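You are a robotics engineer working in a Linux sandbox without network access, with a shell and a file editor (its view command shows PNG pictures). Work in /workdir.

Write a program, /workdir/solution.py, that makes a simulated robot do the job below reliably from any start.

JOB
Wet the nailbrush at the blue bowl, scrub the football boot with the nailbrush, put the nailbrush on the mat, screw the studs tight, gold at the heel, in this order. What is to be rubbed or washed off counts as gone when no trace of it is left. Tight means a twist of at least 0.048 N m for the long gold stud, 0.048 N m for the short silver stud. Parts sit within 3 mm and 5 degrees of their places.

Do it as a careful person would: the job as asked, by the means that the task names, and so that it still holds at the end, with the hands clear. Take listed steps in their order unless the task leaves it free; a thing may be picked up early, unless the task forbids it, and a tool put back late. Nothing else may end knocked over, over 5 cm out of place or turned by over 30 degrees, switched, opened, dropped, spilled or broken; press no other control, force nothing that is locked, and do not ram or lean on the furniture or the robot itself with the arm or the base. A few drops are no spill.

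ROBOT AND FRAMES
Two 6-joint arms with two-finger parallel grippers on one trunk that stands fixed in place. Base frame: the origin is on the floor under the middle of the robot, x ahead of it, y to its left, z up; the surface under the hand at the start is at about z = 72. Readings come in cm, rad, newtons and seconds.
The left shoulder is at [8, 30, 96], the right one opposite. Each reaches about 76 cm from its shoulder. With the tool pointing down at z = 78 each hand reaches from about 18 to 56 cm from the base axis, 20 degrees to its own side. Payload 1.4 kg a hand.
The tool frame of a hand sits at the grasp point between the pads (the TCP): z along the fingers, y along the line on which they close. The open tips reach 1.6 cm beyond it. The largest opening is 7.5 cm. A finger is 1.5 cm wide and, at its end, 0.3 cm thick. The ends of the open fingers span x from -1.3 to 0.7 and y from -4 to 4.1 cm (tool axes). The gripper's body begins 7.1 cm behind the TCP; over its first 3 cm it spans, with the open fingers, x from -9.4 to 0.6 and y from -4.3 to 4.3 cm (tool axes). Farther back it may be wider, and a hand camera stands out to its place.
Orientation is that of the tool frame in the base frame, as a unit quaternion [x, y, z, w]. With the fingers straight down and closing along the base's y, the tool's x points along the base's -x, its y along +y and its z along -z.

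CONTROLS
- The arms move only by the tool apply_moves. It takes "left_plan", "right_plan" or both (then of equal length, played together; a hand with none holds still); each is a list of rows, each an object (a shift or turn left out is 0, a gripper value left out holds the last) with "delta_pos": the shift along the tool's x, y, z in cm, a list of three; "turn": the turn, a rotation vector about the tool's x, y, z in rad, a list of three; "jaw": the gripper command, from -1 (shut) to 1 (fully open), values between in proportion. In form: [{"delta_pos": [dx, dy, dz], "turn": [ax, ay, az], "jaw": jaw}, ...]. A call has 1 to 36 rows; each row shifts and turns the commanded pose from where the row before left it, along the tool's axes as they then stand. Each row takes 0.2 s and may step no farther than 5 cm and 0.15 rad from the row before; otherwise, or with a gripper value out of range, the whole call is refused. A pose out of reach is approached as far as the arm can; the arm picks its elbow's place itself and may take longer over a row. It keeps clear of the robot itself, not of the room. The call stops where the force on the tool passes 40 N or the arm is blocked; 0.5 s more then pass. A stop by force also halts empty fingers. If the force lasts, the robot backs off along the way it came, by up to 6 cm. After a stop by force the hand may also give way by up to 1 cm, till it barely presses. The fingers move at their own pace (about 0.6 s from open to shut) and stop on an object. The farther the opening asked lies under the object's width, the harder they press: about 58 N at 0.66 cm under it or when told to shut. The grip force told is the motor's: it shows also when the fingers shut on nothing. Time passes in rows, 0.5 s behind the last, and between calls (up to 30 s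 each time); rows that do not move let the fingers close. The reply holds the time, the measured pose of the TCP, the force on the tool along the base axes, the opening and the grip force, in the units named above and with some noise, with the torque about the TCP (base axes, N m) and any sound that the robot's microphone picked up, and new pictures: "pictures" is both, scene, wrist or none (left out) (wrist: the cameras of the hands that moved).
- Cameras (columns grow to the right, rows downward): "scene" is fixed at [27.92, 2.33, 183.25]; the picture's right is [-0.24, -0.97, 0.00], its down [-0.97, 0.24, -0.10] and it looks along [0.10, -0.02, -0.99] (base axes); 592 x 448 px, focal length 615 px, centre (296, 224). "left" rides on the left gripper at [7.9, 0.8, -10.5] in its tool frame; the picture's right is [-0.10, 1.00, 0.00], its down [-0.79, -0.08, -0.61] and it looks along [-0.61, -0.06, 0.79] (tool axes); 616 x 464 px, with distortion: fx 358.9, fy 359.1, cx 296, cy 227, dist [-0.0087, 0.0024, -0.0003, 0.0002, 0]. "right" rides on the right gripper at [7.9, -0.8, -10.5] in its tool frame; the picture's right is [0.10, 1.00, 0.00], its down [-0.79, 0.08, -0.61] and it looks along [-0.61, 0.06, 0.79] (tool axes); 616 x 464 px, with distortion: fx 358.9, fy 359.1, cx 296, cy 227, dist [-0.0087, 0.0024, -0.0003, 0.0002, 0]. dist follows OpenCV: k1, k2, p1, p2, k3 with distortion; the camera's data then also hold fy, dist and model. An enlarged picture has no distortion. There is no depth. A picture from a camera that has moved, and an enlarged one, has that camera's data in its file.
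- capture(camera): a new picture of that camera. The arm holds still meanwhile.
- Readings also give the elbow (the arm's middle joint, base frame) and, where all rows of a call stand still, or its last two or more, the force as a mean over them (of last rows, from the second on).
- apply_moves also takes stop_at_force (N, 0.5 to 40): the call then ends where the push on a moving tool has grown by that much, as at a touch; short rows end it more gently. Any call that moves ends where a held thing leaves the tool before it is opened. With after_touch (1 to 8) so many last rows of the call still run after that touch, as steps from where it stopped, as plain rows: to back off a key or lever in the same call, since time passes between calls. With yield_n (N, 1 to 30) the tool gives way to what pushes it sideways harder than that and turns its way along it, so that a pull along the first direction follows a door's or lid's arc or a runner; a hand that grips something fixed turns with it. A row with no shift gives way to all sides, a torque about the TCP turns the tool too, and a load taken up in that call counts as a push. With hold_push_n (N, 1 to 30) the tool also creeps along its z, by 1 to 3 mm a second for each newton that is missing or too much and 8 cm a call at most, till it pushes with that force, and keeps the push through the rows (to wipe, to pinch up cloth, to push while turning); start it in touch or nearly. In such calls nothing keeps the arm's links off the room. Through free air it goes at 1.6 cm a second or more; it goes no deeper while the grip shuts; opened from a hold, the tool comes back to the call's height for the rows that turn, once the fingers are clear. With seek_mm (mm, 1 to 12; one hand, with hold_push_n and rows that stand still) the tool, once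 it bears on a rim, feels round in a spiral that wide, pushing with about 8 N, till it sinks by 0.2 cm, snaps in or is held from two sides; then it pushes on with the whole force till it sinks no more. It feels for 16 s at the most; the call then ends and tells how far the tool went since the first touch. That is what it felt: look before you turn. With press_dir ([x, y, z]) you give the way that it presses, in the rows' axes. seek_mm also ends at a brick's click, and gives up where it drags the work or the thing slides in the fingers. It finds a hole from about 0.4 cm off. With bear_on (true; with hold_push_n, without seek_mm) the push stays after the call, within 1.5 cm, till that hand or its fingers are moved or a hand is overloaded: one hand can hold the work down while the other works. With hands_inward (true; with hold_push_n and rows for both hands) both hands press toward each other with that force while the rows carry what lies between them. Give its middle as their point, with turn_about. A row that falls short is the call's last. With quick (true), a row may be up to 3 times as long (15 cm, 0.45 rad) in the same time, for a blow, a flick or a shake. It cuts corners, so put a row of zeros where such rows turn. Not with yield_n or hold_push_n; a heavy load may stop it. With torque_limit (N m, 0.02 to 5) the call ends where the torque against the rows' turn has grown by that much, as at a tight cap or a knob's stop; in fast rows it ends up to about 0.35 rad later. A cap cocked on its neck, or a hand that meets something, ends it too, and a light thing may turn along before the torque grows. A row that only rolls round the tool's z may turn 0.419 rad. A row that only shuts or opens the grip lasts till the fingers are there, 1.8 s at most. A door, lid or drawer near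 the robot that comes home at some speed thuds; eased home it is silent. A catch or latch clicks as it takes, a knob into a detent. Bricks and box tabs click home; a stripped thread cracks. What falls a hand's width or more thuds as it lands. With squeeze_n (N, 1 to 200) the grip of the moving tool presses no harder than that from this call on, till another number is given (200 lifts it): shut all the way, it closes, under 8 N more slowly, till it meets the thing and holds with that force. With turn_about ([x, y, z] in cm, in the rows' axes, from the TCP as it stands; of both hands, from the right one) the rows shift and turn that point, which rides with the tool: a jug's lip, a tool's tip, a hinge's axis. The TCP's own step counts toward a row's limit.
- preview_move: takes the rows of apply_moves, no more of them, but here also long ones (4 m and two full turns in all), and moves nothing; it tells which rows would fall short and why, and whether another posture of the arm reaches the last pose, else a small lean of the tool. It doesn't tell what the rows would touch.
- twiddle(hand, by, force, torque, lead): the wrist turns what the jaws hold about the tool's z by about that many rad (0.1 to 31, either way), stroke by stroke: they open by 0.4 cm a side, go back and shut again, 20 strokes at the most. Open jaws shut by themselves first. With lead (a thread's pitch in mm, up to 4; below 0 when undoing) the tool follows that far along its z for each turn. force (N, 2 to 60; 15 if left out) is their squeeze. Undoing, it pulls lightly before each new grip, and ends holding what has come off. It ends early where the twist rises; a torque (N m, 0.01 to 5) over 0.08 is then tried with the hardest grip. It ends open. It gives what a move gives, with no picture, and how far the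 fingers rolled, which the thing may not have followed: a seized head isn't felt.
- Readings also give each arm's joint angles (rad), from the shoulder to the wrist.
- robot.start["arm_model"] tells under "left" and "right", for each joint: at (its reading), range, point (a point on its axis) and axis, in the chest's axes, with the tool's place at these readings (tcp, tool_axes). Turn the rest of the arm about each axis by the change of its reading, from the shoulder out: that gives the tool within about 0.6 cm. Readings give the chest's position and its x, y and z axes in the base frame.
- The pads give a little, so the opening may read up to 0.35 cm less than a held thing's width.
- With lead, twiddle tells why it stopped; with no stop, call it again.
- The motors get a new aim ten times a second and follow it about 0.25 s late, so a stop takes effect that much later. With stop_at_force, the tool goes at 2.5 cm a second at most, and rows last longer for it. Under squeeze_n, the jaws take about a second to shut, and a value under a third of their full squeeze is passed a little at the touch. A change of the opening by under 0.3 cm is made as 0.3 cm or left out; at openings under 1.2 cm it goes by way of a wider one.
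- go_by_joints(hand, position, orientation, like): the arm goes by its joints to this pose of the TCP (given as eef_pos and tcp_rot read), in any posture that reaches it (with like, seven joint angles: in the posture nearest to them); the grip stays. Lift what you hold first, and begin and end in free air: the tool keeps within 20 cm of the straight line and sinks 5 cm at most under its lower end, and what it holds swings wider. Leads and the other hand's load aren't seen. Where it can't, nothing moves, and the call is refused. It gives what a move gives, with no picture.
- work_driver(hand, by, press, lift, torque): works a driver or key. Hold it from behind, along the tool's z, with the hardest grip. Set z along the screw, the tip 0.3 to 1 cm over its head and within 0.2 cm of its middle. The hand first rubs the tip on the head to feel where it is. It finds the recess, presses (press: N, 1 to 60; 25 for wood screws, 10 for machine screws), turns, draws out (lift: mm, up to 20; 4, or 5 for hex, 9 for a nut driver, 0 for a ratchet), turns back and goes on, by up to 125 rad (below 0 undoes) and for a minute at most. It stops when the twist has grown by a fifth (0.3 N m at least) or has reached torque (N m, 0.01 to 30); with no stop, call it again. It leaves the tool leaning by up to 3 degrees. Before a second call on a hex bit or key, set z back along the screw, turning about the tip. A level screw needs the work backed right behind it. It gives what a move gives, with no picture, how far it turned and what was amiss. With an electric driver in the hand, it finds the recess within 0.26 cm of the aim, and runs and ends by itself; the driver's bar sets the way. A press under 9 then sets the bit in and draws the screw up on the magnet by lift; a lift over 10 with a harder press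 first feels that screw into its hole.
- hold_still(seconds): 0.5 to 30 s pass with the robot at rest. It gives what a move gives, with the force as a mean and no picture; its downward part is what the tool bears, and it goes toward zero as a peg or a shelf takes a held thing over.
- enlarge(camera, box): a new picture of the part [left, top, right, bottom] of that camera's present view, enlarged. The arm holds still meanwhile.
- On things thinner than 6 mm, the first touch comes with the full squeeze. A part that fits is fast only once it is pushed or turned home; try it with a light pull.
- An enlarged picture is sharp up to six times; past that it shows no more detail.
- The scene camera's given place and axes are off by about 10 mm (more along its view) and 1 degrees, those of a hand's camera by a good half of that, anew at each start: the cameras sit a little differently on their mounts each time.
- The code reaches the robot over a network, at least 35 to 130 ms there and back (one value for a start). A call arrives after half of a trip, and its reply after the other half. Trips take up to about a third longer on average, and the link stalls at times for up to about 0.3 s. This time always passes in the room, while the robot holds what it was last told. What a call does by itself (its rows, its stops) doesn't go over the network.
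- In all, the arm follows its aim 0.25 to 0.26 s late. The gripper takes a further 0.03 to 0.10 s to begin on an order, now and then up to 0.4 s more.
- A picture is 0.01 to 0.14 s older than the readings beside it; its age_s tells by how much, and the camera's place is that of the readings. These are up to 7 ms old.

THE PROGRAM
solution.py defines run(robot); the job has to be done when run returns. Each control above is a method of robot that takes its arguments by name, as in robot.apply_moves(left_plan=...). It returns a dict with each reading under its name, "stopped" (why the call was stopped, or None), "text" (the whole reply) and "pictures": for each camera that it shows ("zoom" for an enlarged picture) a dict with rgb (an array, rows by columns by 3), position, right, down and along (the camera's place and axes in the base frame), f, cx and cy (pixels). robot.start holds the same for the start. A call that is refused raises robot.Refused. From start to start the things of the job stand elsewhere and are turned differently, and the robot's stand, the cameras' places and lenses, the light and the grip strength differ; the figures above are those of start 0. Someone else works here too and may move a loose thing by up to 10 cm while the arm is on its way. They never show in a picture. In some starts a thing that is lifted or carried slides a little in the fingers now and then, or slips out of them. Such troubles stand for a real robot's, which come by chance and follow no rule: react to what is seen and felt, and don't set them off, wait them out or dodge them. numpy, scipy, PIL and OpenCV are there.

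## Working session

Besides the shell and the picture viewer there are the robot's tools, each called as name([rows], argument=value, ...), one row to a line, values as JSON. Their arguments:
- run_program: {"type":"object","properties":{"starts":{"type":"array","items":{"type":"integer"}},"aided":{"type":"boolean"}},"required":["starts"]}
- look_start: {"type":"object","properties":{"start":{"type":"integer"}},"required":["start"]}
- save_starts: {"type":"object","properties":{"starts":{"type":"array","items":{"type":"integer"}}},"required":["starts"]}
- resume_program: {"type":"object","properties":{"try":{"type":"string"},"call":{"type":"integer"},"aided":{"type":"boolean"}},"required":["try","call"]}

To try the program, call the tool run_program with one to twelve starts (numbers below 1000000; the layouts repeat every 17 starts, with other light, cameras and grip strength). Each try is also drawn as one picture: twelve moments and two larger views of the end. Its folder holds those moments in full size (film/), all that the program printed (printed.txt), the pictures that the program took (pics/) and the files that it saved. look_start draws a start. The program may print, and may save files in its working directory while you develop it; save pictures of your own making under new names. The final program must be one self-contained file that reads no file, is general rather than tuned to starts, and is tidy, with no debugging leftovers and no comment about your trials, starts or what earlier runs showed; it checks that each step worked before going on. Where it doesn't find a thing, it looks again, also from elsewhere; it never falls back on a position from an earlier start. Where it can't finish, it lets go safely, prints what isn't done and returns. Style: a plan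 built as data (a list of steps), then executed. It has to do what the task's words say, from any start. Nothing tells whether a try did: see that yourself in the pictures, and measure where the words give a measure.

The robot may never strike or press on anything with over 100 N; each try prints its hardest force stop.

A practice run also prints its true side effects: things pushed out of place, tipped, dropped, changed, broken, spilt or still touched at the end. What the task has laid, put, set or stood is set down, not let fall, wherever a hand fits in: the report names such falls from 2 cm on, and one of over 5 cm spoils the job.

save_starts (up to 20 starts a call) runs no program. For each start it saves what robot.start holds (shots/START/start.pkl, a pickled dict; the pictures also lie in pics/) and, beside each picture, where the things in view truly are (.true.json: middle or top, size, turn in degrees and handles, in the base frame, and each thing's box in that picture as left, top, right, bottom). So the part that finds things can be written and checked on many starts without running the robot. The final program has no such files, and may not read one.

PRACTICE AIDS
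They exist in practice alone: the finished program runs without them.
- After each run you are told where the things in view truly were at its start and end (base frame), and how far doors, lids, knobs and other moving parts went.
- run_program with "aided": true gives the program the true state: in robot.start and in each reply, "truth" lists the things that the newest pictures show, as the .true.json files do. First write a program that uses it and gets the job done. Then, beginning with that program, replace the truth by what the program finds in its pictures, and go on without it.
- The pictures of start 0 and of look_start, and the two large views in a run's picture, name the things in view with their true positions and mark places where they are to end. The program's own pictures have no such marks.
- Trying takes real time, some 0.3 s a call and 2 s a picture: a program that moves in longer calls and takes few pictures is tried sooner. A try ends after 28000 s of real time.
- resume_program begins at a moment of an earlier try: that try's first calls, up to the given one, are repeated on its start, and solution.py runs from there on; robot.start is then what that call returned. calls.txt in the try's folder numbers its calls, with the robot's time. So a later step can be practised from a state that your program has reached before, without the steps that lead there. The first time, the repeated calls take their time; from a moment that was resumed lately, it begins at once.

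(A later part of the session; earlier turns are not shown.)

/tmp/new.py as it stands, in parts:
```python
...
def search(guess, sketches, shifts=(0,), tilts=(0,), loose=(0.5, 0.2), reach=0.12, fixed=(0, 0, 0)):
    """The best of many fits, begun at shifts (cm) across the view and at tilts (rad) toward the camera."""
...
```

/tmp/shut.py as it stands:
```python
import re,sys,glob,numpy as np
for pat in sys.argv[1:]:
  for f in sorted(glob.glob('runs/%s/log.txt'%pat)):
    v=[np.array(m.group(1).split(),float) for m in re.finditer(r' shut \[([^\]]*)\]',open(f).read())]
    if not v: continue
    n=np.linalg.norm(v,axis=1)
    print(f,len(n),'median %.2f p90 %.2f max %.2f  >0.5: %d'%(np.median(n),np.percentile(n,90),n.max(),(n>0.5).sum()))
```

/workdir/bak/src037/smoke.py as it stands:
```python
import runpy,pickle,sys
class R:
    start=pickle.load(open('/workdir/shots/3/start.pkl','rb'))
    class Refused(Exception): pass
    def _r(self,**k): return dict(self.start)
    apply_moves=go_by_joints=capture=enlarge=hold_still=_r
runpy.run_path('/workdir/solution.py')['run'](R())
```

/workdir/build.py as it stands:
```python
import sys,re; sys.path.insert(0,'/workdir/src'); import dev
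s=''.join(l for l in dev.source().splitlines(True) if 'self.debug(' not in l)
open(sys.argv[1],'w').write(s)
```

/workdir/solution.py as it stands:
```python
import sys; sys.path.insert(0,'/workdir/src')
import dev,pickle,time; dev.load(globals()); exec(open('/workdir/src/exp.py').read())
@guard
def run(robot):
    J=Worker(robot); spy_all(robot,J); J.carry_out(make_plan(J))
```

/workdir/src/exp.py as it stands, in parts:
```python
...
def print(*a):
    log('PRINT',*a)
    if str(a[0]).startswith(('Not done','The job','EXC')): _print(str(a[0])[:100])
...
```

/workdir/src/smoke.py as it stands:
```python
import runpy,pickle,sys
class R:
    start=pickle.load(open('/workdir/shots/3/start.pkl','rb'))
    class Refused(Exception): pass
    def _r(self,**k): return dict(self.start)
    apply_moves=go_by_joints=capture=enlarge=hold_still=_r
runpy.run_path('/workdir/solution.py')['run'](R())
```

run_program(starts=[175,56,15,152,167,168], aided=true)

```text
start 175: the program ran to its end; ended at 2377 s after 1167 calls; force stops 0; side effects: none; picture: runs/039_start175/film.png
truly, at the start (base frame, cm): nailbrush middle [35.1, -18.9, 74.1], turned 28.0 degrees; blue bowl middle [51.5, -18.5, 74.5], turned 93.0 degrees; football boot middle [50.0, 14.0, 82.0], turned -90.0 degrees; mat top [36.5, -20.0, 72.3], turned -90.0 degrees; long gold stud middle [32.2, 24.1, 74.1], turned -54.0 degrees; long gold stud middle [39.8, 8.4, 74.1], turned 130.0 degrees; short silver stud middle [36.3, 29.4, 73.9], turned 139.0 degrees; short silver stud middle [40.3, 20.3, 73.7], turned 79.0 degrees; short silver stud middle [32.7, 6.8, 73.9], turned -57.0 degrees; short silver stud middle [41.9, 1.4, 73.9], turned -159.0 degrees; iron shoe last middle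 [50.0, 14.0, 79.0], turned -90.0 degrees; small green work board middle [45.0, 14.0, 72.9], turned -90.0 degrees; leaflet middle [80.9, 48.5, 85.3], turned -90.0 degrees
truly, at the end (base frame, cm): nailbrush middle [36.2, -19.2, 74.1], turned -100.0 degrees; blue bowl middle [51.5, -18.5, 74.5], turned 93.0 degrees; football boot middle [50.3, 14.0, 82.0], turned -90.0 degrees; mat top [36.5, -20.0, 72.3], turned -90.0 degrees; long gold stud middle [52.4, 23.7, 87.1], turned 23.0 degrees; long gold stud middle [48.3, 23.7, 87.1], turned -98.0 degrees; short silver stud middle [53.7, 11.2, 86.9], turned 157.0 degrees; short silver stud middle [47.4, 11.2, 86.9], turned 6.0 degrees; short silver stud middle [52.8, 5.5, 86.9], turned 122.0 degrees; short silver stud middle [47.3, 5.5, 86.9], turned -61.0 degrees
The job is done.

start 56: the program ran to its end; ended at 2503 s after 1235 calls; force stops 0; side effects: none; picture: runs/039_start56/film.png
truly, at the start (base frame, cm): nailbrush middle [35.1, -18.9, 74.1], turned 28.0 degrees; blue bowl middle [51.5, -18.5, 74.5], turned 93.0 degrees; football boot middle [50.0, 14.0, 82.0], turned -90.0 degrees; mat top [36.5, -20.0, 72.3], turned -90.0 degrees; long gold stud middle [32.2, 24.1, 74.1], turned -54.0 degrees; long gold stud middle [39.8, 8.4, 74.1], turned 130.0 degrees; short silver stud middle [36.3, 29.4, 73.9], turned 139.0 degrees; short silver stud middle [40.3, 20.3, 73.7], turned 79.0 degrees; short silver stud middle [32.7, 6.8, 73.9], turned -57.0 degrees; short silver stud middle [41.9, 1.4, 73.9], turned -159.0 degrees; iron shoe last middle [50.0, 14.0, 79.0], turned -90.0 degrees; small green work board middle [45.0, 14.0, 72.9], turned -90.0 degrees
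truly, at the end (base frame, cm): nailbrush middle [36.4, -19.7, 74.1], turned -110.0 degrees; blue bowl middle [51.5, -18.5, 74.5], turned 93.0 degrees; football boot middle [50.4, 14.0, 82.0], turned -90.0 degrees; mat top [36.5, -20.0, 72.3], turned -90.0 degrees; long gold stud middle [52.4, 23.7, 87.1], turned 23.0 degrees; long gold stud middle [48.3, 23.7, 87.1], turned -97.0 degrees; short silver stud middle [53.7, 11.2, 86.9], turned 157.0 degrees; short silver stud middle [47.4, 11.2, 86.9], turned 5.0 degrees; short silver stud middle [52.9, 5.5, 86.9], turned 108.0 degrees; short silver stud middle [47.4, 5.5, 86.9], turned -61.0 degrees
The job is done.

start 15: the program ran to its end; ended at 2634 s after 1289 calls; force stops 0; side effects: none; picture: runs/039_start15/film.png
truly, at the start (base frame, cm): nailbrush middle [29.7, -15.2, 74.1], turned -66.0 degrees; blue bowl middle [54.0, -19.3, 74.5], turned 116.0 degrees; football boot middle [45.0, 19.0, 82.0], turned -90.0 degrees; mat top [31.5, -15.0, 72.3], turned -90.0 degrees; long gold stud middle [37.1, 33.0, 74.1], turned -173.0 degrees; long gold stud middle [28.9, 21.8, 73.8], turned -104.0 degrees; short silver stud middle [41.4, 36.9, 73.9], turned 136.0 degrees; short silver stud middle [36.1, 24.2, 73.9], turned -71.0 degrees; short silver stud middle [37.1, 14.2, 73.9], turned 88.0 degrees; short silver stud middle [31.6, 3.7, 73.9], turned -28.0 degrees; iron shoe last middle [45.0, 19.0, 79.0], turned -90.0 degrees; small green work board middle [40.0, 19.0, 72.9], turned -90.0 degrees; leaflet middle [75.9, 8.5, 85.3], turned -90.0 degrees; leaflet middle [75.9, 53.5, 85.3], turned -90.0 degrees
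truly, at the end (base frame, cm): nailbrush middle [30.6, -14.3, 74.1], turned -110.0 degrees; blue bowl middle [54.0, -19.3, 74.5], turned 117.0 degrees; football boot middle [45.4, 19.2, 82.0], turned -90.0 degrees; long gold stud middle [47.4, 28.9, 87.1], turned 29.0 degrees; long gold stud middle [43.3, 28.9, 87.1], turned -120.0 degrees; short silver stud middle [42.4, 10.7, 86.9], turned -57.0 degrees; short silver stud middle [42.4, 16.4, 86.9], turned 70.0 degrees; short silver stud middle [48.7, 16.4, 86.9], turned -167.0 degrees; short silver stud middle [47.9, 10.7, 86.9], turned -175.0 degrees
The job is done.

start 152: the program ran to its end; ended at 2646 s after 1318 calls; force stops 0; side effects: none; picture: runs/039_start152/film.png
truly, at the start (base frame, cm): nailbrush middle [32.6, -16.1, 74.1], turned -132.0 degrees; blue bowl middle [56.5, -16.1, 74.5], turned -14.0 degrees; football boot middle [50.0, 19.0, 82.0], turned -90.0 degrees; mat top [36.5, -15.0, 72.3], turned -90.0 degrees; long gold stud middle [37.5, 26.5, 74.5], turned -90.0 degrees; long gold stud middle [41.2, 18.3, 73.8], turned -117.0 degrees; short silver stud middle [30.5, 29.2, 73.0], turned -74.0 degrees; short silver stud middle [32.1, 21.7, 73.9], turned 23.0 degrees; short silver stud middle [34.6, 15.2, 73.9], turned 133.0 degrees; short silver stud middle [40.1, 7.1, 73.9], turned -108.0 degrees; iron shoe last middle [50.0, 19.0, 79.0], turned -90.0 degrees; small green work board middle [45.0, 19.0, 72.9], turned -90.0 degrees
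truly, at the end (base frame, cm): nailbrush middle [36.0, -14.9, 74.1], turned -109.0 degrees; blue bowl middle [56.4, -16.1, 74.5], turned -14.0 degrees; football boot middle [50.2, 19.1, 82.0], turned -90.0 degrees; mat top [36.5, -15.0, 72.3], turned -90.0 degrees; long gold stud middle [52.2, 28.8, 87.1], turned 90.0 degrees; long gold stud middle [48.1, 28.8, 87.1], turned 80.0 degrees; short silver stud middle [53.5, 16.3, 86.9], turned 15.0 degrees; short silver stud middle [47.2, 10.6, 86.9], turned -114.0 degrees; short silver stud middle [52.7, 10.6, 86.9], turned -112.0 degrees; short silver stud middle [47.2, 16.3, 86.9], turned -135.0 degrees
The job is done.

start 167: the program ran to its end; ended at 2578 s after 1378 calls; force stops 0; side effects: none; picture: runs/039_start167/film.png
truly, at the start (base frame, cm): nailbrush middle [40.6, -24.5, 74.1], turned 84.0 degrees; blue bowl middle [62.1, -21.0, 74.5], turned -162.0 degrees; football boot middle [55.0, 14.0, 82.0], turned -90.0 degrees; mat top [41.5, -20.0, 72.3], turned -90.0 degrees; long gold stud middle [40.8, 29.4, 74.0], turned -104.0 degrees; long gold stud middle [33.5, 11.3, 72.8], turned 46.0 degrees; short silver stud middle [39.0, 32.7, 73.9], turned -49.0 degrees; short silver stud middle [35.8, 21.2, 73.0], turned -46.0 degrees; short silver stud middle [37.8, 9.3, 73.9], turned -30.0 degrees; short silver stud middle [39.1, 1.5, 73.9], turned -9.0 degrees; iron shoe last middle [55.0, 14.0, 79.0], turned -90.0 degrees; small green work board middle [50.0, 14.0, 72.9], turned -90.0 degrees
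truly, at the end (base frame, cm): nailbrush middle [41.3, -19.6, 74.1], turned -91.0 degrees; blue bowl middle [62.1, -21.0, 74.5], turned -162.0 degrees; football boot middle [54.9, 14.1, 82.0], turned -91.0 degrees; mat top [41.5, -20.0, 72.3], turned -90.0 degrees; long gold stud middle [57.1, 23.8, 87.1], turned -37.0 degrees; long gold stud middle [53.0, 23.8, 87.1], turned 114.0 degrees; short silver stud middle [58.3, 11.2, 86.9], turned 130.0 degrees; short silver stud middle [52.0, 11.3, 86.9], turned 69.0 degrees; short silver stud middle [57.4, 5.6, 86.9], turned 129.0 degrees; short silver stud middle [51.9, 5.6, 86.9], turned 108.0 degrees
The job is done.

start 168: the program ran to its end; ended at 2431 s after 1186 calls; force stops 0; side effects: none; picture: runs/039_start168/film.png
truly, at the start (base frame, cm): nailbrush middle [29.7, -15.2, 74.1], turned -66.0 degrees; blue bowl middle [54.0, -19.3, 74.5], turned 116.0 degrees; football boot middle [45.0, 19.0, 82.0], turned -90.0 degrees; mat top [31.5, -15.0, 72.3], turned -90.0 degrees; long gold stud middle [37.1, 33.0, 74.1], turned -173.0 degrees; long gold stud middle [28.9, 21.8, 73.8], turned -104.0 degrees; short silver stud middle [41.4, 36.9, 73.9], turned 136.0 degrees; short silver stud middle [36.1, 24.2, 73.9], turned -71.0 degrees; short silver stud middle [37.1, 14.2, 73.9], turned 88.0 degrees; short silver stud middle [31.6, 3.7, 73.9], turned -28.0 degrees; iron shoe last middle [45.0, 19.0, 79.0], turned -90.0 degrees; small green work board middle [40.0, 19.0, 72.9], turned -90.0 degrees; leaflet middle [75.9, 8.5, 85.3], turned -90.0 degrees; leaflet middle [75.9, 53.5, 85.3], turned -90.0 degrees
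truly, at the end (base frame, cm): nailbrush middle [31.3, -15.7, 74.1], turned 69.0 degrees; blue bowl middle [54.0, -19.3, 74.5], turned 116.0 degrees; football boot middle [45.3, 19.2, 82.0], turned -90.0 degrees; mat top [31.5, -15.0, 72.3], turned -90.0 degrees; long gold stud middle [47.3, 28.9, 87.1], turned 29.0 degrees; long gold stud middle [43.2, 28.9, 87.1], turned -121.0 degrees; short silver stud middle [42.4, 10.7, 86.9], turned -57.0 degrees; short silver stud middle [48.7, 16.4, 86.9], turned 73.0 degrees; short silver stud middle [42.4, 16.4, 86.9], turned -170.0 degrees; short silver stud middle [47.9, 10.7, 86.9], turned -174.0 degrees
The job is done.
```

```bash
cd /workdir; python3 build.py solution.py && python3 lint.py solution.py; cp solution.py bak/solution_040.py; rm -rf bak/src040; cp -r src bak/src040; for s in 175 56 15 152 167 168; do echo == $s; grep -h "TROUBLE\|DONE find\|DONE make sure" runs/039_start$s/log.txt | cut -c1-200; done; python3 /tmp/shut.py '039_*'; cd /tmp/start3 && timeout 100 python3 /workdir/src/smoke.py | tail -2 | cut -c1-150
```

```text
undefined set()
unused globals {'ROUNDING'}
unused methods set()
stored never read set()
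unknown attrs set()
long lines 0 128
== 175
DONE find the boot, the bowl, the brush and the mat t 13.1 cpu 3
DONE make sure of the mat's place t 64.1 cpu 7
== 56
DONE find the boot, the bowl, the brush and the mat t 13.1 cpu 4
DONE make sure of the mat's place t 59.1 cpu 7
== 15
DONE find the boot, the bowl, the brush and the mat t 23.0 cpu 8
DONE make sure of the mat's place t 91.9 cpu 15
== 152
DONE find the boot, the bowl, the brush and the mat t 41.3 cpu 15
DONE make sure of the mat's place t 100.5 cpu 21
TROUBLE Trouble('the right arm cannot reach there') ['wet_brush:311', 'hold_brush:302', 'set_brush:249', 'line:215', 'follow:205', 'aims:195']
TROUBLE Trouble('the stud is not where it was') ['screw_in:378', 'fetch:258', 'take_stud:193']
== 167
DONE find the boot, the bowl, the brush and the mat t 4.2 cpu 3
DONE make sure of the mat's place t 59.4 cpu 8
TROUBLE Trouble('the stud does not get tight') ['screw_in:384', 'run_down:374']
== 168
DONE find the boot, the bowl, the brush and the mat t 21.8 cpu 6
DONE make sure of the mat's place t 74.1 cpu 10
runs/039_start15/log.txt 123 median 0.13 p90 0.25 max 0.43  >0.5: 0
runs/039_start152/log.txt 121 median 0.12 p90 0.24 max 0.32  >0.5: 0
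runs/039_start167/log.txt 146 median 0.13 p90 0.27 max 0.47  >0.5: 0
runs/039_start168/log.txt 115 median 0.13 p90 0.25 max 0.33  >0.5: 0
runs/039_start175/log.txt 117 median 0.18 p90 0.35 max 0.44  >0.5: 0
runs/039_start56/log.txt 122 median 0.11 p90 0.23 max 1.76  >0.5: 1
clear the hands: the left arm did not get there
Not done: find the boot, the bowl, the brush and the mat; calibrate the left hand; calibrate the right hand; make sure of the mat's place; wet the bru
```

```bash
cd /workdir; grep -n -B14 -A8 "cannot reach" runs/039_start152/log.txt | cut -c1-170 | head -40; echo; python3 - <<'EOF'
import re,numpy as np
L=open('runs/039_start56/log.txt').read().split('\n')
for i,l in enumerate(L):
    m=re.search(r' shut \[([^\]]*)\]',l)
    if m and np.linalg.norm(np.array(m.group(1).split(),float))>1:
        print('\n'.join(x[:190] for x in L[i-6:i+6]))
EOF
echo; grep -n -B34 "TROUBLE.*does not get tight" runs/039_start167/log.txt | cut -c1-170
```

```text
10-DONE make sure of the mat's place t 100.5 cpu 21
11-FROZEN state04.pkl at call 49
12-t100 #49 locate right bowl
13-   bowl True 1 0.66 [ 55.8 -16.4  77. ] truth [56.5, -16.1, 74.5] y-14.0 t0
14-t104 #51 find_brush right
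15-   found True 2 0.95/0.95 [ 31.8 -16.1  74. ] y-132 t0.0 truth [32.6, -16.1, 74.1] y-132.0 t0
16-t115 #56 take_brush right
17-   brush True 3 0.96 [ 32.  -15.9  73.9] y-132 t0.3 truth [32.6, -16.1, 74.1] y-132.0 t0
18-   brush True 4 0.89 [ 32.1 -15.8  73.9] y-132 t0.4 truth [32.6, -16.1, 74.1] y-132.0 t0
19-   brush True 5 0.87 [ 32.  -15.7  73.9] y-131 t0.6 truth [32.6, -16.1, 74.1] y-132.0 t0
20-   held 6 0.72/0.82 [ 31.5 -16.7  75.4] y48 t20.9 in [1.3 0.  1.4] lean 50 o3.73 truth [32.6, -16.4, 76.8] y-132.0 t1
21-   held 7 0.83/0.83 [ 31.5 -16.7  75.4] y48 t21.0 in [1.3 0.  1.4] lean 50 o3.73 truth [32.6, -16.4, 76.8] y-132.0 t1
22-t127 #67 set_brush right
23-   held 8 0.71/0.93 [50.3 11.2 92.2] y15 t18.9 in [0.1 0.  0.8] lean 31 o3.73 truth [50.0, 11.3, 92.3] y-165.0 t20
24:TROUBLE Trouble('the right arm cannot reach there') ['wet_brush:311', 'hold_brush:302', 'set_brush:249', 'line:215', 'follow:205', 'aims:195']
25:PRINT wet the brush at the bowl: the right arm cannot reach there
26-t134 #69 locate right bowl
27-   bowl True 9 0.68 [ 55.5 -16.3  76.9] truth [56.5, -16.1, 74.5] y-14.0 t0
28-   held 10 0.93/0.95 [ 40.7 -16.   91. ] y73 t39.4 in [0.1 0.  0.8] lean 31 o3.73 truth [41.2, -16.0, 91.5] y-108.0 t38
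29-   held 11 0.92/0.93 [ 55.3 -16.4  82.4] y16 t0.6 in [0.1 0.  0.8] lean 31 o3.73 truth [55.5, -16.2, 82.8] y-165.0 t1
30-   bowl True 12 0.68 [ 55.8 -16.5  77. ] truth [56.5, -16.1, 74.5] y-14.0 t0
31-   held 13 0.92/0.93 [ 55.3 -16.7  78.9] y16 t1.2 in [0.1 0.  0.8] lean 31 o3.73 truth [55.6, -16.5, 79.4] y-165.0 t1
32-   bowl True 14 0.66 [ 55.8 -16.4  76.9] truth [56.5, -16.1, 74.5] y-14.0 t0
33-   held 15 0.92/0.92 [ 55.6 -16.5  79.2] y16 t0.7 in [0.1 0.  0.8] lean 31 o3.73 truth [55.8, -16.3, 79.6] y-165.0 t1

   see 173 g 0.51 mid [47.23 23.74 86.91] t2 y-50 in [-0.04  0.19  1.64] lean 52 | old stud [48.2, 23.7, 87.2] y69.0 t0
    shut [-0.16  0.12 -0.14] t2366 at [47.07 23.86 86.82] yaw 9.7 open 1.60 grip 22.3 F [-2.88  0.19 -0.03] M [-0.06, -0.06, 0.06]  
    turned t2369 at [47.15 23.95 86.81] yaw -68.4 open 1.60 grip 21.4 F [-5.5 -1.9  0.8] M [0.07, 0.1, 0.05]  
    shut [-0.18 -0.03 -0.05] t2378 at [47.04 23.71 86.91] yaw 51.6 open 1.62 grip 21.5 F [-6.04  2.01  1.51] M [-0.06, -0.15, 0.02]  
    turned t2385 at [47.08 23.97 86.8 ] yaw -68.2 open 1.60 grip 21.6 F [-5.4 -0.1  1.5] M [0.04, 0.13, 0.11]  
   see 174 g 0.42 mid [47.14 23.85 86.81] t5 y-49 in [-1.2  -1.68  2.89] lean 52 | old stud [48.2, 23.7, 87.2] y-109.0 t0
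    shut [-1.2  -1.27 -0.2 ] t2395 at [45.88 22.49 86.73] yaw 7.9 open 0.00 grip 19.3 F [-13.18   0.06   8.53] M [-0.05, 0.11, -0.05]  
   see 175 g 0.51 mid [47.22 23.95 86.93] t0 y33 in [1.84 0.06 3.32] lean 50 | old stud [48.3, 23.7, 87.2] y-87.0 t0
   see 176 g 0.48 mid [47.3  23.83 86.87] t4 y32 in [ 0.52 -0.09  1.59] lean 54 | old stud [48.3, 23.7, 87.2] y-87.0 t0
    shut [-0.07  0.05 -0.01] t2410 at [47.2  23.88 86.95] yaw 32.2 open 1.60 grip 21.0 F [-0.89  0.09  3.9 ] M [0.05, 0.1, -0.06]  
    turned t2412 at [47.18 23.9  86.89] yaw 5.4 open 1.60 grip 21.9 F [ 2.72 -1.79  0.29] M [-0.04, -0.04, 0.09]  
   see 177 g 0.56 mid [47.32 23.93 86.88] t0 y6 in [0.15 0.02 1.44] lean 50 | old stud [48.3, 23.7, 87.2] y-115.0 t0

467-    shut [0.04 0.07 0.12] t1993 at [57.91 24.33 87.1 ] yaw 44.6 open 1.60 grip 20.7 F [-3.44  2.08  0.47] M [-0.09, 0.0, 0.0]  
468-    turned t1996 at [58.04 24.25 87.12] yaw 17.6 open 1.60 grip 20.6 F [ 5.07 -1.81 -0.1 ] M [-0.05, 0.2, 0.03]  
469-   see 157 g 0.57 mid [57.9  24.2  86.96] t0 y17 in [ 0.3  -0.06  1.4 ] lean 50 | old stud [57.0, 23.7, 87.3] y77.0 t0
470-    shut [-0.04  0.01  0.06] t2002 at [57.86 24.2  87.01] yaw 16.9 open 1.60 grip 21.3 F [-1.16 -0.36  0.51] M [0.03, 0.05, 0.07]  
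471-    turned t2005 at [57.83 24.2  87.04] yaw -66.1 open 1.60 grip 21.3 F [-6.7 -2.1 -0.1] M [0.0, 0.16, 0.03]  
472-    shut [-0.09  0.04 -0.05] t2013 at [57.81 24.24 86.89] yaw 54.0 open 1.60 grip 20.8 F [-7.23  3.51 -0.03] M [-0.11, -0.09, 0.01]  
473-    turned t2020 at [57.85 24.19 86.86] yaw -66.7 open 1.60 grip 21.1 F [-5.5 -2.1 -1. ] M [0.07, 0.12, 0.07]  
474-    shut [-0.07  0.04  0.02] t2029 at [57.83 24.25 86.96] yaw 53.4 open 1.60 grip 20.6 F [ 2.13 -2.96  4.25] M [-0.01, 0.09, -0.02]  
475-    turned t2035 at [57.87 24.19 86.87] yaw -66.8 open 1.60 grip 20.9 F [-6.6 -2.6 -0.3] M [0.06, 0.13, 0.06]  
476-    shut [-0.1   0.02 -0.03] t2044 at [57.79 24.21 86.9 ] yaw 53.3 open 1.60 grip 20.5 F [-7.05  3.46  0.48] M [-0.08, -0.06, 0.03]  
477-    turned t2050 at [57.83 24.23 86.86] yaw -66.6 open 1.60 grip 21.3 F [-6.8 -2.  -0.3] M [-0.02, 0.12, 0.01]  
478-   see 158 g 0.56 mid [57.84 24.25 86.92] t0 y-66 in [0.21 0.08 1.39] lean 50 | old stud [57.1, 23.7, 87.2] y-6.0 t0
479-    shut [-0.03 -0.03 -0.02] t2059 at [57.8  24.22 86.91] yaw 53.8 open 1.60 grip 21.6 F [-5.59  3.26  0.01] M [-0.03, -0.03, -0.08]  
480-    turned t2067 at [57.83 24.24 86.88] yaw -66.2 open 1.60 grip 21.8 F [-6.2 -1.5  0.5] M [0.04, 0.11, 0.08]  
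481-    shut [0.06 0.06 0.01] t2076 at [57.91 24.31 86.95] yaw 53.6 open 1.60 grip 20.9 F [ 2.28 -1.1   3.07] M [-0.19, 0.05, 0.06]  
482-    ! 1103 apply_moves stopped in row 3 (left hand): the torque grew by the amount asked; the commanded pose is now the measured one stopped in row 3 (left hand): the
483-   see 159 g 0.44 mid [57.82 24.27 86.8 ] t6 y48 in [ 2.23 -0.11  2.83] lean 56 | old stud [57.1, 23.8, 87.2] y-132.0 t0
484-   see 160 g 0.55 mid [57.84 24.23 86.95] t0 y48 in [ 0.31 -0.18  1.38] lean 50 | old stud [57.1, 23.8, 87.2] y-132.0 t0
485-    shut [ 0.04  0.04 -0.  ] t2090 at [57.88 24.27 86.96] yaw 48.3 open 1.60 grip 22.5 F [-0.36  0.26  2.56] M [0.0, 0.09, -0.05]  
486-    turned t2093 at [57.96 24.23 86.91] yaw 21.5 open 1.60 grip 22.9 F [ 5.41 -2.09 -0.68] M [-0.11, -0.03, 0.09]  
487-   see 161 g 0.52 mid [57.85 24.17 86.81] t0 y21 in [ 0.2  -0.11  1.41] lean 50 | old stud [57.1, 23.8, 87.2] y-159.0 t0
488-    shut [0.12 0.09 0.14] t2099 at [57.98 24.27 87.08] yaw 21.5 open 1.60 grip 21.5 F [ 3.23 -1.19  0.34] M [-0.03, 0.06, 0.07]  
489-    turned t2102 at [57.91 24.08 87.05] yaw -66.4 open 1.60 grip 22.3 F [-6.6 -2.7  0.8] M [-0.01, 0.13, 0.05]  
490-    shut [-0.02  0.1  -0.02] t2111 at [57.84 24.28 86.92] yaw 53.6 open 1.60 grip 22.8 F [ 5.7  -1.73 -0.24] M [-0.06, 0.05, -0.02]  
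491-    turned t2116 at [57.86 24.17 86.86] yaw -66.6 open 1.60 grip 22.7 F [-6.  -2.7 -0.1] M [0.04, 0.18, 0.06]  
492-    shut [0.02 0.14 0.02] t2125 at [57.88 24.33 86.96] yaw 53.8 open 1.60 grip 22.9 F [ 0.05 -0.04  2.88] M [-0.05, 0.05, -0.02]  
493-    ! 1132 apply_moves stopped in row 4 (left hand): the torque grew by the amount asked; the commanded pose is now the measured one stopped in row 4 (left hand): the
494-   see 162 g 0.52 mid [57.85 24.19 86.82] t0 y46 in [ 2.27 -0.13  2.98] lean 50 | old stud [57.1, 23.8, 87.1] y-14.0 t0
495-   see 163 g 0.55 mid [57.88 24.19 86.89] t0 y46 in [ 0.34 -0.12  1.35] lean 50 | old stud [57.1, 23.8, 87.1] y-14.0 t0
496-    shut [ 0.02  0.08 -0.02] t2139 at [57.89 24.27 86.92] yaw 46.0 open 1.60 grip 21.4 F [-4.49  2.62  0.4 ] M [-0.04, 0.01, 0.0]  
497-    turned t2142 at [57.94 24.17 86.89] yaw 20.4 open 1.62 grip 23.2 F [ 4.99 -2.94 -0.52] M [0.03, 0.09, 0.49]  
498-   see 164 g 0.51 mid [57.91 24.11 86.75] t0 y22 in [ 0.44 -0.01  1.56] lean 50 | old stud [57.1, 23.8, 87.1] y-37.0 t0
499-    shut [-0.07  0.11 -0.05] t2148 at [57.83 24.22 86.89] yaw 22.4 open 1.60 grip 21.8 F [-5.2   2.34  0.02] M [0.0, -0.04, -0.07]  
500-    ! 1151 apply_moves stopped in row 3 (left hand): the torque grew by the amount asked; the commanded pose is now the measured one stopped in row 3 (left hand): the
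501:TROUBLE Trouble('the stud does not get tight') ['screw_in:384', 'run_down:374']
```

run_program(starts=[177,178,179,180,181,182,183,184,185,186,187,192])

```text
start 177: the program ran to its end; ended at 2890 s after 1435 calls; force stops 1, the hardest at 48 N; side effects: none; picture: runs/040_start177/film.png
truly, at the start (base frame, cm): nailbrush middle [31.2, -10.4, 74.1], turned -70.0 degrees; blue bowl middle [51.6, -13.8, 74.5], turned 90.0 degrees; football boot middle [50.0, 19.0, 82.0], turned -90.0 degrees; mat top [36.5, -15.0, 72.3], turned -90.0 degrees; long gold stud middle [37.5, 26.5, 74.5], turned -90.0 degrees; long gold stud middle [33.4, 16.3, 74.1], turned -130.0 degrees; short silver stud middle [28.8, 34.4, 73.0], turned 55.0 degrees; short silver stud middle [40.0, 18.0, 73.9], turned 82.0 degrees; short silver stud middle [30.9, 10.9, 73.0], turned -142.0 degrees; short silver stud middle [36.2, -0.3, 73.9], turned 11.0 degrees; iron shoe last middle [50.0, 19.0, 79.0], turned -90.0 degrees; small green work board middle [45.0, 19.0, 72.9], turned -90.0 degrees
truly, at the end (base frame, cm): nailbrush middle [36.1, -16.1, 74.1], turned -92.0 degrees; blue bowl middle [51.5, -13.8, 74.5], turned 89.0 degrees; football boot middle [50.4, 19.1, 82.0], turned -90.0 degrees; mat top [36.5, -15.0, 72.3], turned -90.0 degrees; long gold stud middle [48.4, 28.8, 87.1], turned 89.0 degrees; long gold stud middle [52.5, 28.8, 87.1], turned 90.0 degrees; short silver stud middle [47.5, 16.3, 86.9], turned -79.0 degrees; short silver stud middle [47.5, 10.6, 86.9], turned -144.0 degrees; short silver stud middle [53.8, 16.3, 86.9], turned 135.0 degrees; short silver stud middle [53.0, 10.6, 86.9], turned -171.0 degrees
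screw a silver stud tight in the near middle socket: stopped in row 5 (left hand): the force on the tool passed its limit at 48 N (the readings are from after the stop); the commanded pose is now the measured one
The job is done.

start 178: the program ran to its end; ended at 2543 s after 1256 calls; force stops 0; side effects: none; picture: runs/040_start178/film.png
truly, at the start (base frame, cm): nailbrush middle [33.8, -25.6, 74.1], turned 159.0 degrees; blue bowl middle [53.2, -28.6, 74.5], turned 167.0 degrees; football boot middle [50.0, 9.0, 82.0], turned -90.0 degrees; mat top [36.5, -25.0, 72.3], turned -90.0 degrees; long gold stud middle [42.1, 14.1, 74.1], turned -19.0 degrees; long gold stud middle [33.4, 7.5, 74.1], turned 151.0 degrees; short silver stud middle [30.5, 17.4, 73.0], turned 116.0 degrees; short silver stud middle [33.7, 12.5, 73.9], turned 63.0 degrees; short silver stud middle [30.8, -1.6, 73.0], turned 59.0 degrees; short silver stud middle [34.4, -4.0, 73.9], turned 67.0 degrees; iron shoe last middle [50.0, 9.0, 79.0], turned -90.0 degrees; small green work board middle [45.0, 9.0, 72.9], turned -90.0 degrees; leaflet middle [80.9, 43.5, 85.3], turned -90.0 degrees
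truly, at the end (base frame, cm): nailbrush middle [36.4, -25.0, 74.1], turned 90.0 degrees; blue bowl middle [53.2, -28.6, 74.5], turned 167.0 degrees; football boot middle [50.3, 8.9, 82.0], turned -91.0 degrees; mat top [36.5, -25.0, 72.3], turned -90.0 degrees; long gold stud middle [52.5, 18.6, 87.1], turned 138.0 degrees; long gold stud middle [48.4, 18.6, 87.1], turned -44.0 degrees; short silver stud middle [47.3, 0.4, 86.9], turned -140.0 degrees; short silver stud middle [52.8, 0.3, 86.9], turned -121.0 degrees; short silver stud middle [53.7, 6.0, 86.9], turned -24.0 degrees; short silver stud middle [47.4, 6.1, 86.9], turned 1.0 degrees
screw a silver stud tight in the far toe socket: the stud is not where it was
The job is done.

start 179: the program ran to its end; ended at 2732 s after 1483 calls; force stops 0; side effects: none; picture: runs/040_start179/film.png
truly, at the start (base frame, cm): nailbrush middle [49.9, -21.1, 74.1], turned -95.0 degrees; blue bowl middle [67.5, -19.1, 74.5], turned -146.0 degrees; football boot middle [60.0, 14.0, 82.0], turned -90.0 degrees; mat top [46.5, -20.0, 72.3], turned -90.0 degrees; long gold stud middle [43.1, 19.2, 74.1], turned 49.0 degrees; long gold stud middle [40.9, 11.9, 73.2], turned -125.0 degrees; short silver stud middle [42.2, 31.0, 73.9], turned 104.0 degrees; short silver stud middle [44.7, 14.3, 73.7], turned 96.0 degrees; short silver stud middle [52.0, 9.0, 73.9], turned 109.0 degrees; short silver stud middle [42.4, 1.5, 73.9], turned -145.0 degrees; small green work board middle [55.0, 14.0, 72.9], turned -90.0 degrees; iron shoe last middle [60.0, 14.0, 79.0], turned -90.0 degrees
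truly, at the end (base frame, cm): nailbrush middle [46.1, -19.4, 74.1], turned 109.0 degrees; blue bowl middle [67.5, -19.1, 74.5], turned -146.0 degrees; football boot middle [60.3, 14.1, 82.0], turned -91.0 degrees; mat top [46.5, -20.0, 72.3], turned -90.0 degrees; long gold stud middle [62.4, 23.8, 87.1], turned -156.0 degrees; long gold stud middle [58.3, 23.8, 87.1], turned 10.0 degrees; short silver stud middle [62.8, 5.6, 86.9], turned -128.0 degrees; short silver stud middle [63.6, 11.3, 86.9], turned 35.0 degrees; short silver stud middle [57.3, 11.3, 86.9], turned 160.0 degrees; short silver stud middle [57.3, 5.6, 86.9], turned -141.0 degrees
screw a silver stud tight in the far toe socket: the stud is not where it was
The job is done.

start 180: the program ran to its end; ended at 2951 s after 1587 calls; force stops 0; side effects: none; picture: runs/040_start180/film.png
truly, at the start (base frame, cm): nailbrush middle [44.0, -20.1, 74.1], turned -69.0 degrees; blue bowl middle [58.6, -23.8, 74.5], turned -49.0 degrees; football boot middle [60.0, 9.0, 82.0], turned -90.0 degrees; mat top [46.5, -25.0, 72.3], turned -90.0 degrees; long gold stud middle [39.4, 16.0, 72.8], turned -117.0 degrees; long gold stud middle [51.6, 4.3, 74.1], turned -42.0 degrees; short silver stud middle [37.4, 30.5, 72.8], turned 27.0 degrees; short silver stud middle [51.7, 11.3, 73.9], turned 140.0 degrees; short silver stud middle [42.9, 1.0, 73.9], turned -115.0 degrees; short silver stud middle [48.3, -7.5, 73.9], turned 60.0 degrees; small green work board middle [55.0, 9.0, 72.9], turned -90.0 degrees; iron shoe last middle [60.0, 9.0, 79.0], turned -90.0 degrees
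truly, at the end (base frame, cm): nailbrush middle [45.5, -25.4, 74.1], turned -111.0 degrees; blue bowl middle [58.6, -23.8, 74.5], turned -49.0 degrees; football boot middle [60.3, 9.1, 82.0], turned -90.0 degrees; long gold stud middle [58.1, 18.8, 87.1], turned -133.0 degrees; long gold stud middle [62.2, 18.9, 87.1], turned 80.0 degrees; short silver stud middle [57.3, 6.3, 86.9], turned 156.0 degrees; short silver stud middle [63.6, 6.4, 86.9], turned 148.0 degrees; short silver stud middle [57.3, 0.6, 86.9], turned 0.0 degrees; short silver stud middle [62.8, 0.7, 86.9], turned 167.0 degrees
The job is done.

start 181: the program ran to its end; ended at 2580 s after 1300 calls; force stops 0; side effects: none; picture: runs/040_start181/film.png
truly, at the start (base frame, cm): nailbrush middle [34.8, -30.1, 74.1], turned 14.0 degrees; blue bowl middle [51.3, -22.0, 74.5], turned 88.0 degrees; football boot middle [50.0, 9.0, 82.0], turned -90.0 degrees; mat top [36.5, -25.0, 72.3], turned -90.0 degrees; long gold stud middle [29.7, 18.5, 72.9], turned 67.0 degrees; long gold stud middle [33.2, 4.1, 74.1], turned -130.0 degrees; short silver stud middle [40.9, 21.5, 73.9], turned -79.0 degrees; short silver stud middle [39.7, 11.8, 73.8], turned 56.0 degrees; short silver stud middle [42.0, -3.5, 73.9], turned 89.0 degrees; short silver stud middle [37.3, -10.4, 73.9], turned 137.0 degrees; iron shoe last middle [50.0, 9.0, 79.0], turned -90.0 degrees; small green work board middle [45.0, 9.0, 72.9], turned -90.0 degrees; leaflet middle [80.9, 43.5, 85.3], turned -90.0 degrees
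truly, at the end (base frame, cm): nailbrush middle [36.5, -23.1, 74.1], turned -81.0 degrees; blue bowl middle [51.3, -22.1, 74.5], turned 88.0 degrees; football boot middle [50.3, 9.0, 82.0], turned -90.0 degrees; mat top [36.5, -25.0, 72.3], turned -90.0 degrees; long gold stud middle [48.2, 18.7, 87.1], turned 106.0 degrees; long gold stud middle [52.3, 18.7, 87.1], turned 76.0 degrees; short silver stud middle [47.3, 0.5, 86.9], turned 54.0 degrees; short silver stud middle [47.3, 6.2, 86.9], turned 148.0 degrees; short silver stud middle [53.6, 6.2, 86.9], turned -179.0 degrees; short silver stud middle [52.8, 0.5, 86.9], turned -63.0 degrees
The job is done.

start 182: the program ran to its end; ended at 1486 s after 768 calls; force stops 0; side effects: none; picture: runs/040_start182/film.png
truly, at the start (base frame, cm): nailbrush middle [40.7, -17.7, 74.1], turned -82.0 degrees; blue bowl middle [55.0, -13.6, 74.5], turned -66.0 degrees; football boot middle [55.0, 19.0, 82.0], turned -90.0 degrees; mat top [41.5, -15.0, 72.3], turned -90.0 degrees; long gold stud middle [45.0, 34.3, 74.1], turned -12.0 degrees; long gold stud middle [45.7, 17.1, 74.1], turned 75.0 degrees; short silver stud middle [44.5, 40.1, 73.9], turned -133.0 degrees; short silver stud middle [37.4, 24.9, 73.9], turned -94.0 degrees; short silver stud middle [33.7, 15.8, 73.0], turned -149.0 degrees; short silver stud middle [37.3, 5.5, 73.9], turned 50.0 degrees; small green work board middle [50.0, 19.0, 72.9], turned -90.0 degrees; iron shoe last middle [55.0, 19.0, 79.0], turned -90.0 degrees
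truly, at the end (base frame, cm): nailbrush middle [40.6, -16.8, 74.1], turned 121.0 degrees; blue bowl middle [55.0, -13.6, 74.5], turned -67.0 degrees; football boot middle [55.1, 19.1, 82.0], turned -90.0 degrees; mat top [41.5, -15.0, 72.3], turned -90.0 degrees; long gold stud middle [45.0, 34.3, 74.1], turned -12.0 degrees; long gold stud middle [45.7, 17.1, 74.1], turned 75.0 degrees; short silver stud middle [52.2, 10.6, 86.9], turned 8.0 degrees; short silver stud middle [58.4, 16.3, 86.9], turned 19.0 degrees; short silver stud middle [33.7, 15.8, 73.0], turned -151.0 degrees; short silver stud middle [57.7, 10.6, 86.9], turned 67.0 degrees
er stud tight in the near toe socket: there is no place to put the stud down
screw a silver stud tight in the far middle socket: there is no place to put the stud down
screw a silver stud tight in the far middle socket: there is no place to put the stud down
screw a silver stud tight in the far middle socket: there is no place to put the stud down
screw a silver stud tight in the far middle socket: there is no place to put the stud down
screw a silver stud tight in the far middle socket: there is no place to put the stud down
screw a silver stud tight in the far middle socket: there is no place to put the stud down
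screw a silver stud tight in the near middle socket: there is no place to put the stud down
screw a silver stud tight in the near middle socket: there is no place to put the stud down
screw a silver stud tight in the near middle socket: there is no place to put the stud down
screw a silver stud tight in the near middle socket: there is no place to put the stud down
screw a silver stud tight in the near middle socket: there is no place to put the stud down
screw a silver stud tight in the near middle socket: there is no place to put the stud down
screw a gold stud tight in the far heel socket: there is no place to put the stud down
screw a gold stud tight in the far heel socket: there is no place to put the stud down
screw a gold stud tight in the far heel socket: there is no place to put the stud down
screw a gold stud tight in the far heel socket: there is no place to put the stud down
screw a gold stud tight in the far heel socket: there is no place to put the stud down
screw a gold stud tight in the far heel socket: there is no place to put the stud down
screw a gold stud tight in the near heel socket: there is no place to put the stud down
screw a gold stud tight in the near heel socket: there is no place to put the stud down
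screw a gold stud tight in the near heel socket: there is no place to put the stud down
screw a gold stud tight in the near heel socket: there is no place to put the stud down
screw a gold stud tight in the near heel socket: there is no place to put the stud down
screw a gold stud tight in the near heel socket: there is no place to put the stud down
put the stud down: there is no place to put the stud down
put the stud down: there is no place to put the stud down
Not done: screw a silver stud tight in the near middle socket; screw a gold stud tight in the far heel socket; screw a gold stud tight in the near heel socket

start 183: the program ran to its end; ended at 2610 s after 1337 calls; force stops 0; side effects: none; picture: runs/040_start183/film.png
truly, at the start (base frame, cm): nailbrush middle [49.6, -16.2, 74.1], turned 115.0 degrees; blue bowl middle [68.0, -17.5, 74.5], turned 27.0 degrees; football boot middle [60.0, 19.0, 82.0], turned -90.0 degrees; mat top [46.5, -15.0, 72.3], turned -90.0 degrees; long gold stud middle [39.4, 30.0, 72.8], turned -42.0 degrees; long gold stud middle [44.1, 19.9, 74.1], turned 154.0 degrees; short silver stud middle [54.6, 37.9, 73.9], turned -127.0 degrees; short silver stud middle [40.7, 24.3, 73.0], turned 68.0 degrees; short silver stud middle [51.6, 14.4, 73.9], turned 113.0 degrees; short silver stud middle [43.1, 5.0, 73.9], turned 136.0 degrees; small green work board middle [55.0, 19.0, 72.9], turned -90.0 degrees; iron shoe last middle [60.0, 19.0, 79.0], turned -90.0 degrees
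truly, at the end (base frame, cm): nailbrush middle [46.3, -14.7, 74.1], turned 91.0 degrees; blue bowl middle [68.0, -17.5, 74.5], turned 27.0 degrees; football boot middle [59.9, 19.2, 82.0], turned -90.0 degrees; mat top [46.5, -15.0, 72.3], turned -90.0 degrees; long gold stud middle [57.9, 28.9, 87.1], turned 29.0 degrees; long gold stud middle [62.0, 28.9, 87.1], turned -31.0 degrees; short silver stud middle [62.5, 10.7, 86.9], turned -39.0 degrees; short silver stud middle [57.0, 16.4, 86.9], turned -165.0 degrees; short silver stud middle [63.3, 16.4, 86.9], turned -107.0 degrees; short silver stud middle [57.0, 10.7, 86.9], turned -49.0 degrees
The job is done.

start 184: the program ran to its end; ended at 2797 s after 1525 calls; force stops 0; side effects: none; picture: runs/040_start184/film.png
truly, at the start (base frame, cm): nailbrush middle [40.6, -24.5, 74.1], turned 84.0 degrees; blue bowl middle [62.1, -21.0, 74.5], turned -162.0 degrees; football boot middle [55.0, 14.0, 82.0], turned -90.0 degrees; mat top [41.5, -20.0, 72.3], turned -90.0 degrees; long gold stud middle [40.8, 29.4, 74.0], turned -104.0 degrees; long gold stud middle [33.5, 11.3, 72.8], turned 46.0 degrees; short silver stud middle [39.0, 32.7, 73.9], turned -49.0 degrees; short silver stud middle [35.8, 21.2, 73.0], turned -46.0 degrees; short silver stud middle [37.8, 9.3, 73.9], turned -30.0 degrees; short silver stud middle [39.1, 1.5, 73.9], turned -9.0 degrees; iron shoe last middle [55.0, 14.0, 79.0], turned -90.0 degrees; small green work board middle [50.0, 14.0, 72.9], turned -90.0 degrees
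truly, at the end (base frame, cm): nailbrush middle [41.1, -19.9, 74.1], turned -70.0 degrees; blue bowl middle [62.0, -21.0, 74.5], turned -162.0 degrees; football boot middle [55.1, 14.1, 82.0], turned -90.0 degrees; mat top [41.5, -20.0, 72.3], turned -90.0 degrees; long gold stud middle [57.1, 23.8, 87.1], turned -35.0 degrees; long gold stud middle [53.0, 23.8, 87.1], turned 115.0 degrees; short silver stud middle [58.4, 11.3, 86.9], turned 133.0 degrees; short silver stud middle [52.1, 11.3, 86.9], turned 70.0 degrees; short silver stud middle [57.6, 5.6, 86.9], turned 125.0 degrees; short silver stud middle [52.1, 5.6, 86.9], turned 123.0 degrees
screw a gold stud tight in the far heel socket: the stud does not get tight
screw a gold stud tight in the near heel socket: the stud does not get tight
The job is done.

start 185: the program ran to its end; ended at 2839 s after 1469 calls; force stops 0; side effects: none; picture: runs/040_start185/film.png
truly, at the start (base frame, cm): nailbrush middle [29.7, -15.2, 74.1], turned -66.0 degrees; blue bowl middle [54.0, -19.3, 74.5], turned 116.0 degrees; football boot middle [45.0, 19.0, 82.0], turned -90.0 degrees; long gold stud middle [37.1, 33.0, 74.1], turned -173.0 degrees; long gold stud middle [28.9, 21.8, 73.8], turned -104.0 degrees; short silver stud middle [41.4, 36.9, 73.9], turned 136.0 degrees; short silver stud middle [36.1, 24.2, 73.9], turned -71.0 degrees; short silver stud middle [37.1, 14.2, 73.9], turned 88.0 degrees; short silver stud middle [31.6, 3.7, 73.9], turned -28.0 degrees; iron shoe last middle [45.0, 19.0, 79.0], turned -90.0 degrees; small green work board middle [40.0, 19.0, 72.9], turned -90.0 degrees; leaflet middle [75.9, 8.5, 85.3], turned -90.0 degrees; leaflet middle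 [75.9, 53.5, 85.3], turned -90.0 degrees
truly, at the end (base frame, cm): nailbrush middle [31.2, -14.2, 74.1], turned -111.0 degrees; blue bowl middle [54.0, -19.3, 74.5], turned 116.0 degrees; football boot middle [45.5, 18.9, 82.0], turned -90.0 degrees; mat top [31.5, -15.0, 72.3], turned -90.0 degrees; long gold stud middle [47.5, 28.6, 87.1], turned 29.0 degrees; long gold stud middle [43.4, 28.6, 87.1], turned -122.0 degrees; short silver stud middle [42.6, 10.4, 86.9], turned -58.0 degrees; short silver stud middle [42.6, 16.1, 86.9], turned 70.0 degrees; short silver stud middle [48.9, 16.1, 86.9], turned -138.0 degrees; short silver stud middle [48.1, 10.4, 86.9], turned 180.0 degrees
The job is done.

start 186: the program ran to its end; ended at 2691 s after 1373 calls; force stops 0; side effects: none; picture: runs/040_start186/film.png
truly, at the start (base frame, cm): nailbrush middle [32.6, -16.1, 74.1], turned -132.0 degrees; blue bowl middle [56.5, -16.1, 74.5], turned -14.0 degrees; football boot middle [50.0, 19.0, 82.0], turned -90.0 degrees; mat top [36.5, -15.0, 72.3], turned -90.0 degrees; long gold stud middle [37.5, 26.5, 74.5], turned -90.0 degrees; long gold stud middle [41.2, 18.3, 73.8], turned -117.0 degrees; short silver stud middle [30.5, 29.2, 73.0], turned -74.0 degrees; short silver stud middle [32.1, 21.7, 73.9], turned 23.0 degrees; short silver stud middle [34.6, 15.2, 73.9], turned 133.0 degrees; short silver stud middle [40.1, 7.1, 73.9], turned -108.0 degrees; iron shoe last middle [50.0, 19.0, 79.0], turned -90.0 degrees; small green work board middle [45.0, 19.0, 72.9], turned -90.0 degrees
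truly, at the end (base frame, cm): nailbrush middle [36.0, -14.2, 74.1], turned -110.0 degrees; blue bowl middle [56.5, -16.1, 74.5], turned -14.0 degrees; football boot middle [50.1, 19.0, 82.0], turned -90.0 degrees; long gold stud middle [52.1, 28.7, 87.1], turned 90.0 degrees; long gold stud middle [48.0, 28.7, 87.1], turned 119.0 degrees; short silver stud middle [47.2, 16.2, 86.9], turned 14.0 degrees; short silver stud middle [53.5, 16.2, 86.9], turned -165.0 degrees; short silver stud middle [52.7, 10.5, 86.9], turned -112.0 degrees; short silver stud middle [47.2, 10.5, 86.9], turned 8.0 degrees
wet the brush at the bowl: the right arm cannot reach there
The job is done.

start 187: the program ran to its end; ended at 2407 s after 1159 calls; force stops 0; side effects: none; picture: runs/040_start187/film.png
truly, at the start (base frame, cm): nailbrush middle [37.1, -24.2, 74.1], turned 94.0 degrees; blue bowl middle [54.9, -23.9, 74.5], turned -18.0 degrees; football boot middle [50.0, 9.0, 82.0], turned -90.0 degrees; mat top [36.5, -25.0, 72.3], turned -90.0 degrees; long gold stud middle [40.4, 15.7, 74.1], turned -122.0 degrees; long gold stud middle [28.1, 5.3, 72.8], turned 9.0 degrees; short silver stud middle [35.8, 26.9, 73.9], turned 66.0 degrees; short silver stud middle [37.5, 11.5, 74.3], turned -39.0 degrees; short silver stud middle [41.5, 4.5, 73.9], turned 89.0 degrees; short silver stud middle [42.5, -9.2, 73.9], turned 153.0 degrees; iron shoe last middle [50.0, 9.0, 79.0], turned -90.0 degrees; small green work board middle [45.0, 9.0, 72.9], turned -90.0 degrees; leaflet middle [80.9, 43.5, 85.3], turned -90.0 degrees
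truly, at the end (base frame, cm): nailbrush middle [36.3, -24.9, 74.1], turned 109.0 degrees; blue bowl middle [54.9, -23.9, 74.5], turned -18.0 degrees; football boot middle [50.0, 9.0, 82.0], turned -90.0 degrees; mat top [36.5, -25.0, 72.3], turned -90.0 degrees; long gold stud middle [52.0, 18.7, 87.1], turned 18.0 degrees; long gold stud middle [47.9, 18.7, 87.1], turned 136.0 degrees; short silver stud middle [47.1, 0.5, 86.9], turned -124.0 degrees; short silver stud middle [47.1, 6.2, 86.9], turned 120.0 degrees; short silver stud middle [53.4, 6.2, 86.9], turned -116.0 degrees; short silver stud middle [52.6, 0.5, 86.9], turned -62.0 degrees
The job is done.

start 192: the program ran to its end; ended at 2585 s after 1304 calls; force stops 0; side effects: none; picture: runs/040_start192/film.png
truly, at the start (base frame, cm): nailbrush middle [35.1, -18.9, 74.1], turned 28.0 degrees; blue bowl middle [51.5, -18.5, 74.5], turned 93.0 degrees; football boot middle [50.0, 14.0, 82.0], turned -90.0 degrees; mat top [36.5, -20.0, 72.3], turned -90.0 degrees; long gold stud middle [32.2, 24.1, 74.1], turned -54.0 degrees; long gold stud middle [39.8, 8.4, 74.1], turned 130.0 degrees; short silver stud middle [36.3, 29.4, 73.9], turned 139.0 degrees; short silver stud middle [40.3, 20.3, 73.7], turned 79.0 degrees; short silver stud middle [32.7, 6.8, 73.9], turned -57.0 degrees; short silver stud middle [41.9, 1.4, 73.9], turned -159.0 degrees; iron shoe last middle [50.0, 14.0, 79.0], turned -90.0 degrees; small green work board middle [45.0, 14.0, 72.9], turned -90.0 degrees; leaflet middle [80.9, 48.5, 85.3], turned -90.0 degrees
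truly, at the end (base frame, cm): nailbrush middle [36.5, -19.6, 74.1], turned -110.0 degrees; blue bowl middle [51.5, -18.5, 74.5], turned 93.0 degrees; football boot middle [50.3, 14.0, 82.0], turned -90.0 degrees; mat top [36.5, -20.0, 72.3], turned -90.0 degrees; long gold stud middle [52.4, 23.7, 87.1], turned 23.0 degrees; long gold stud middle [48.3, 23.7, 87.1], turned -129.0 degrees; short silver stud middle [53.7, 11.2, 86.9], turned 157.0 degrees; short silver stud middle [47.4, 11.2, 86.9], turned -85.0 degrees; short silver stud middle [52.9, 5.5, 86.9], turned 122.0 degrees; short silver stud middle [47.4, 5.5, 86.9], turned -61.0 degrees
The job is done.
```

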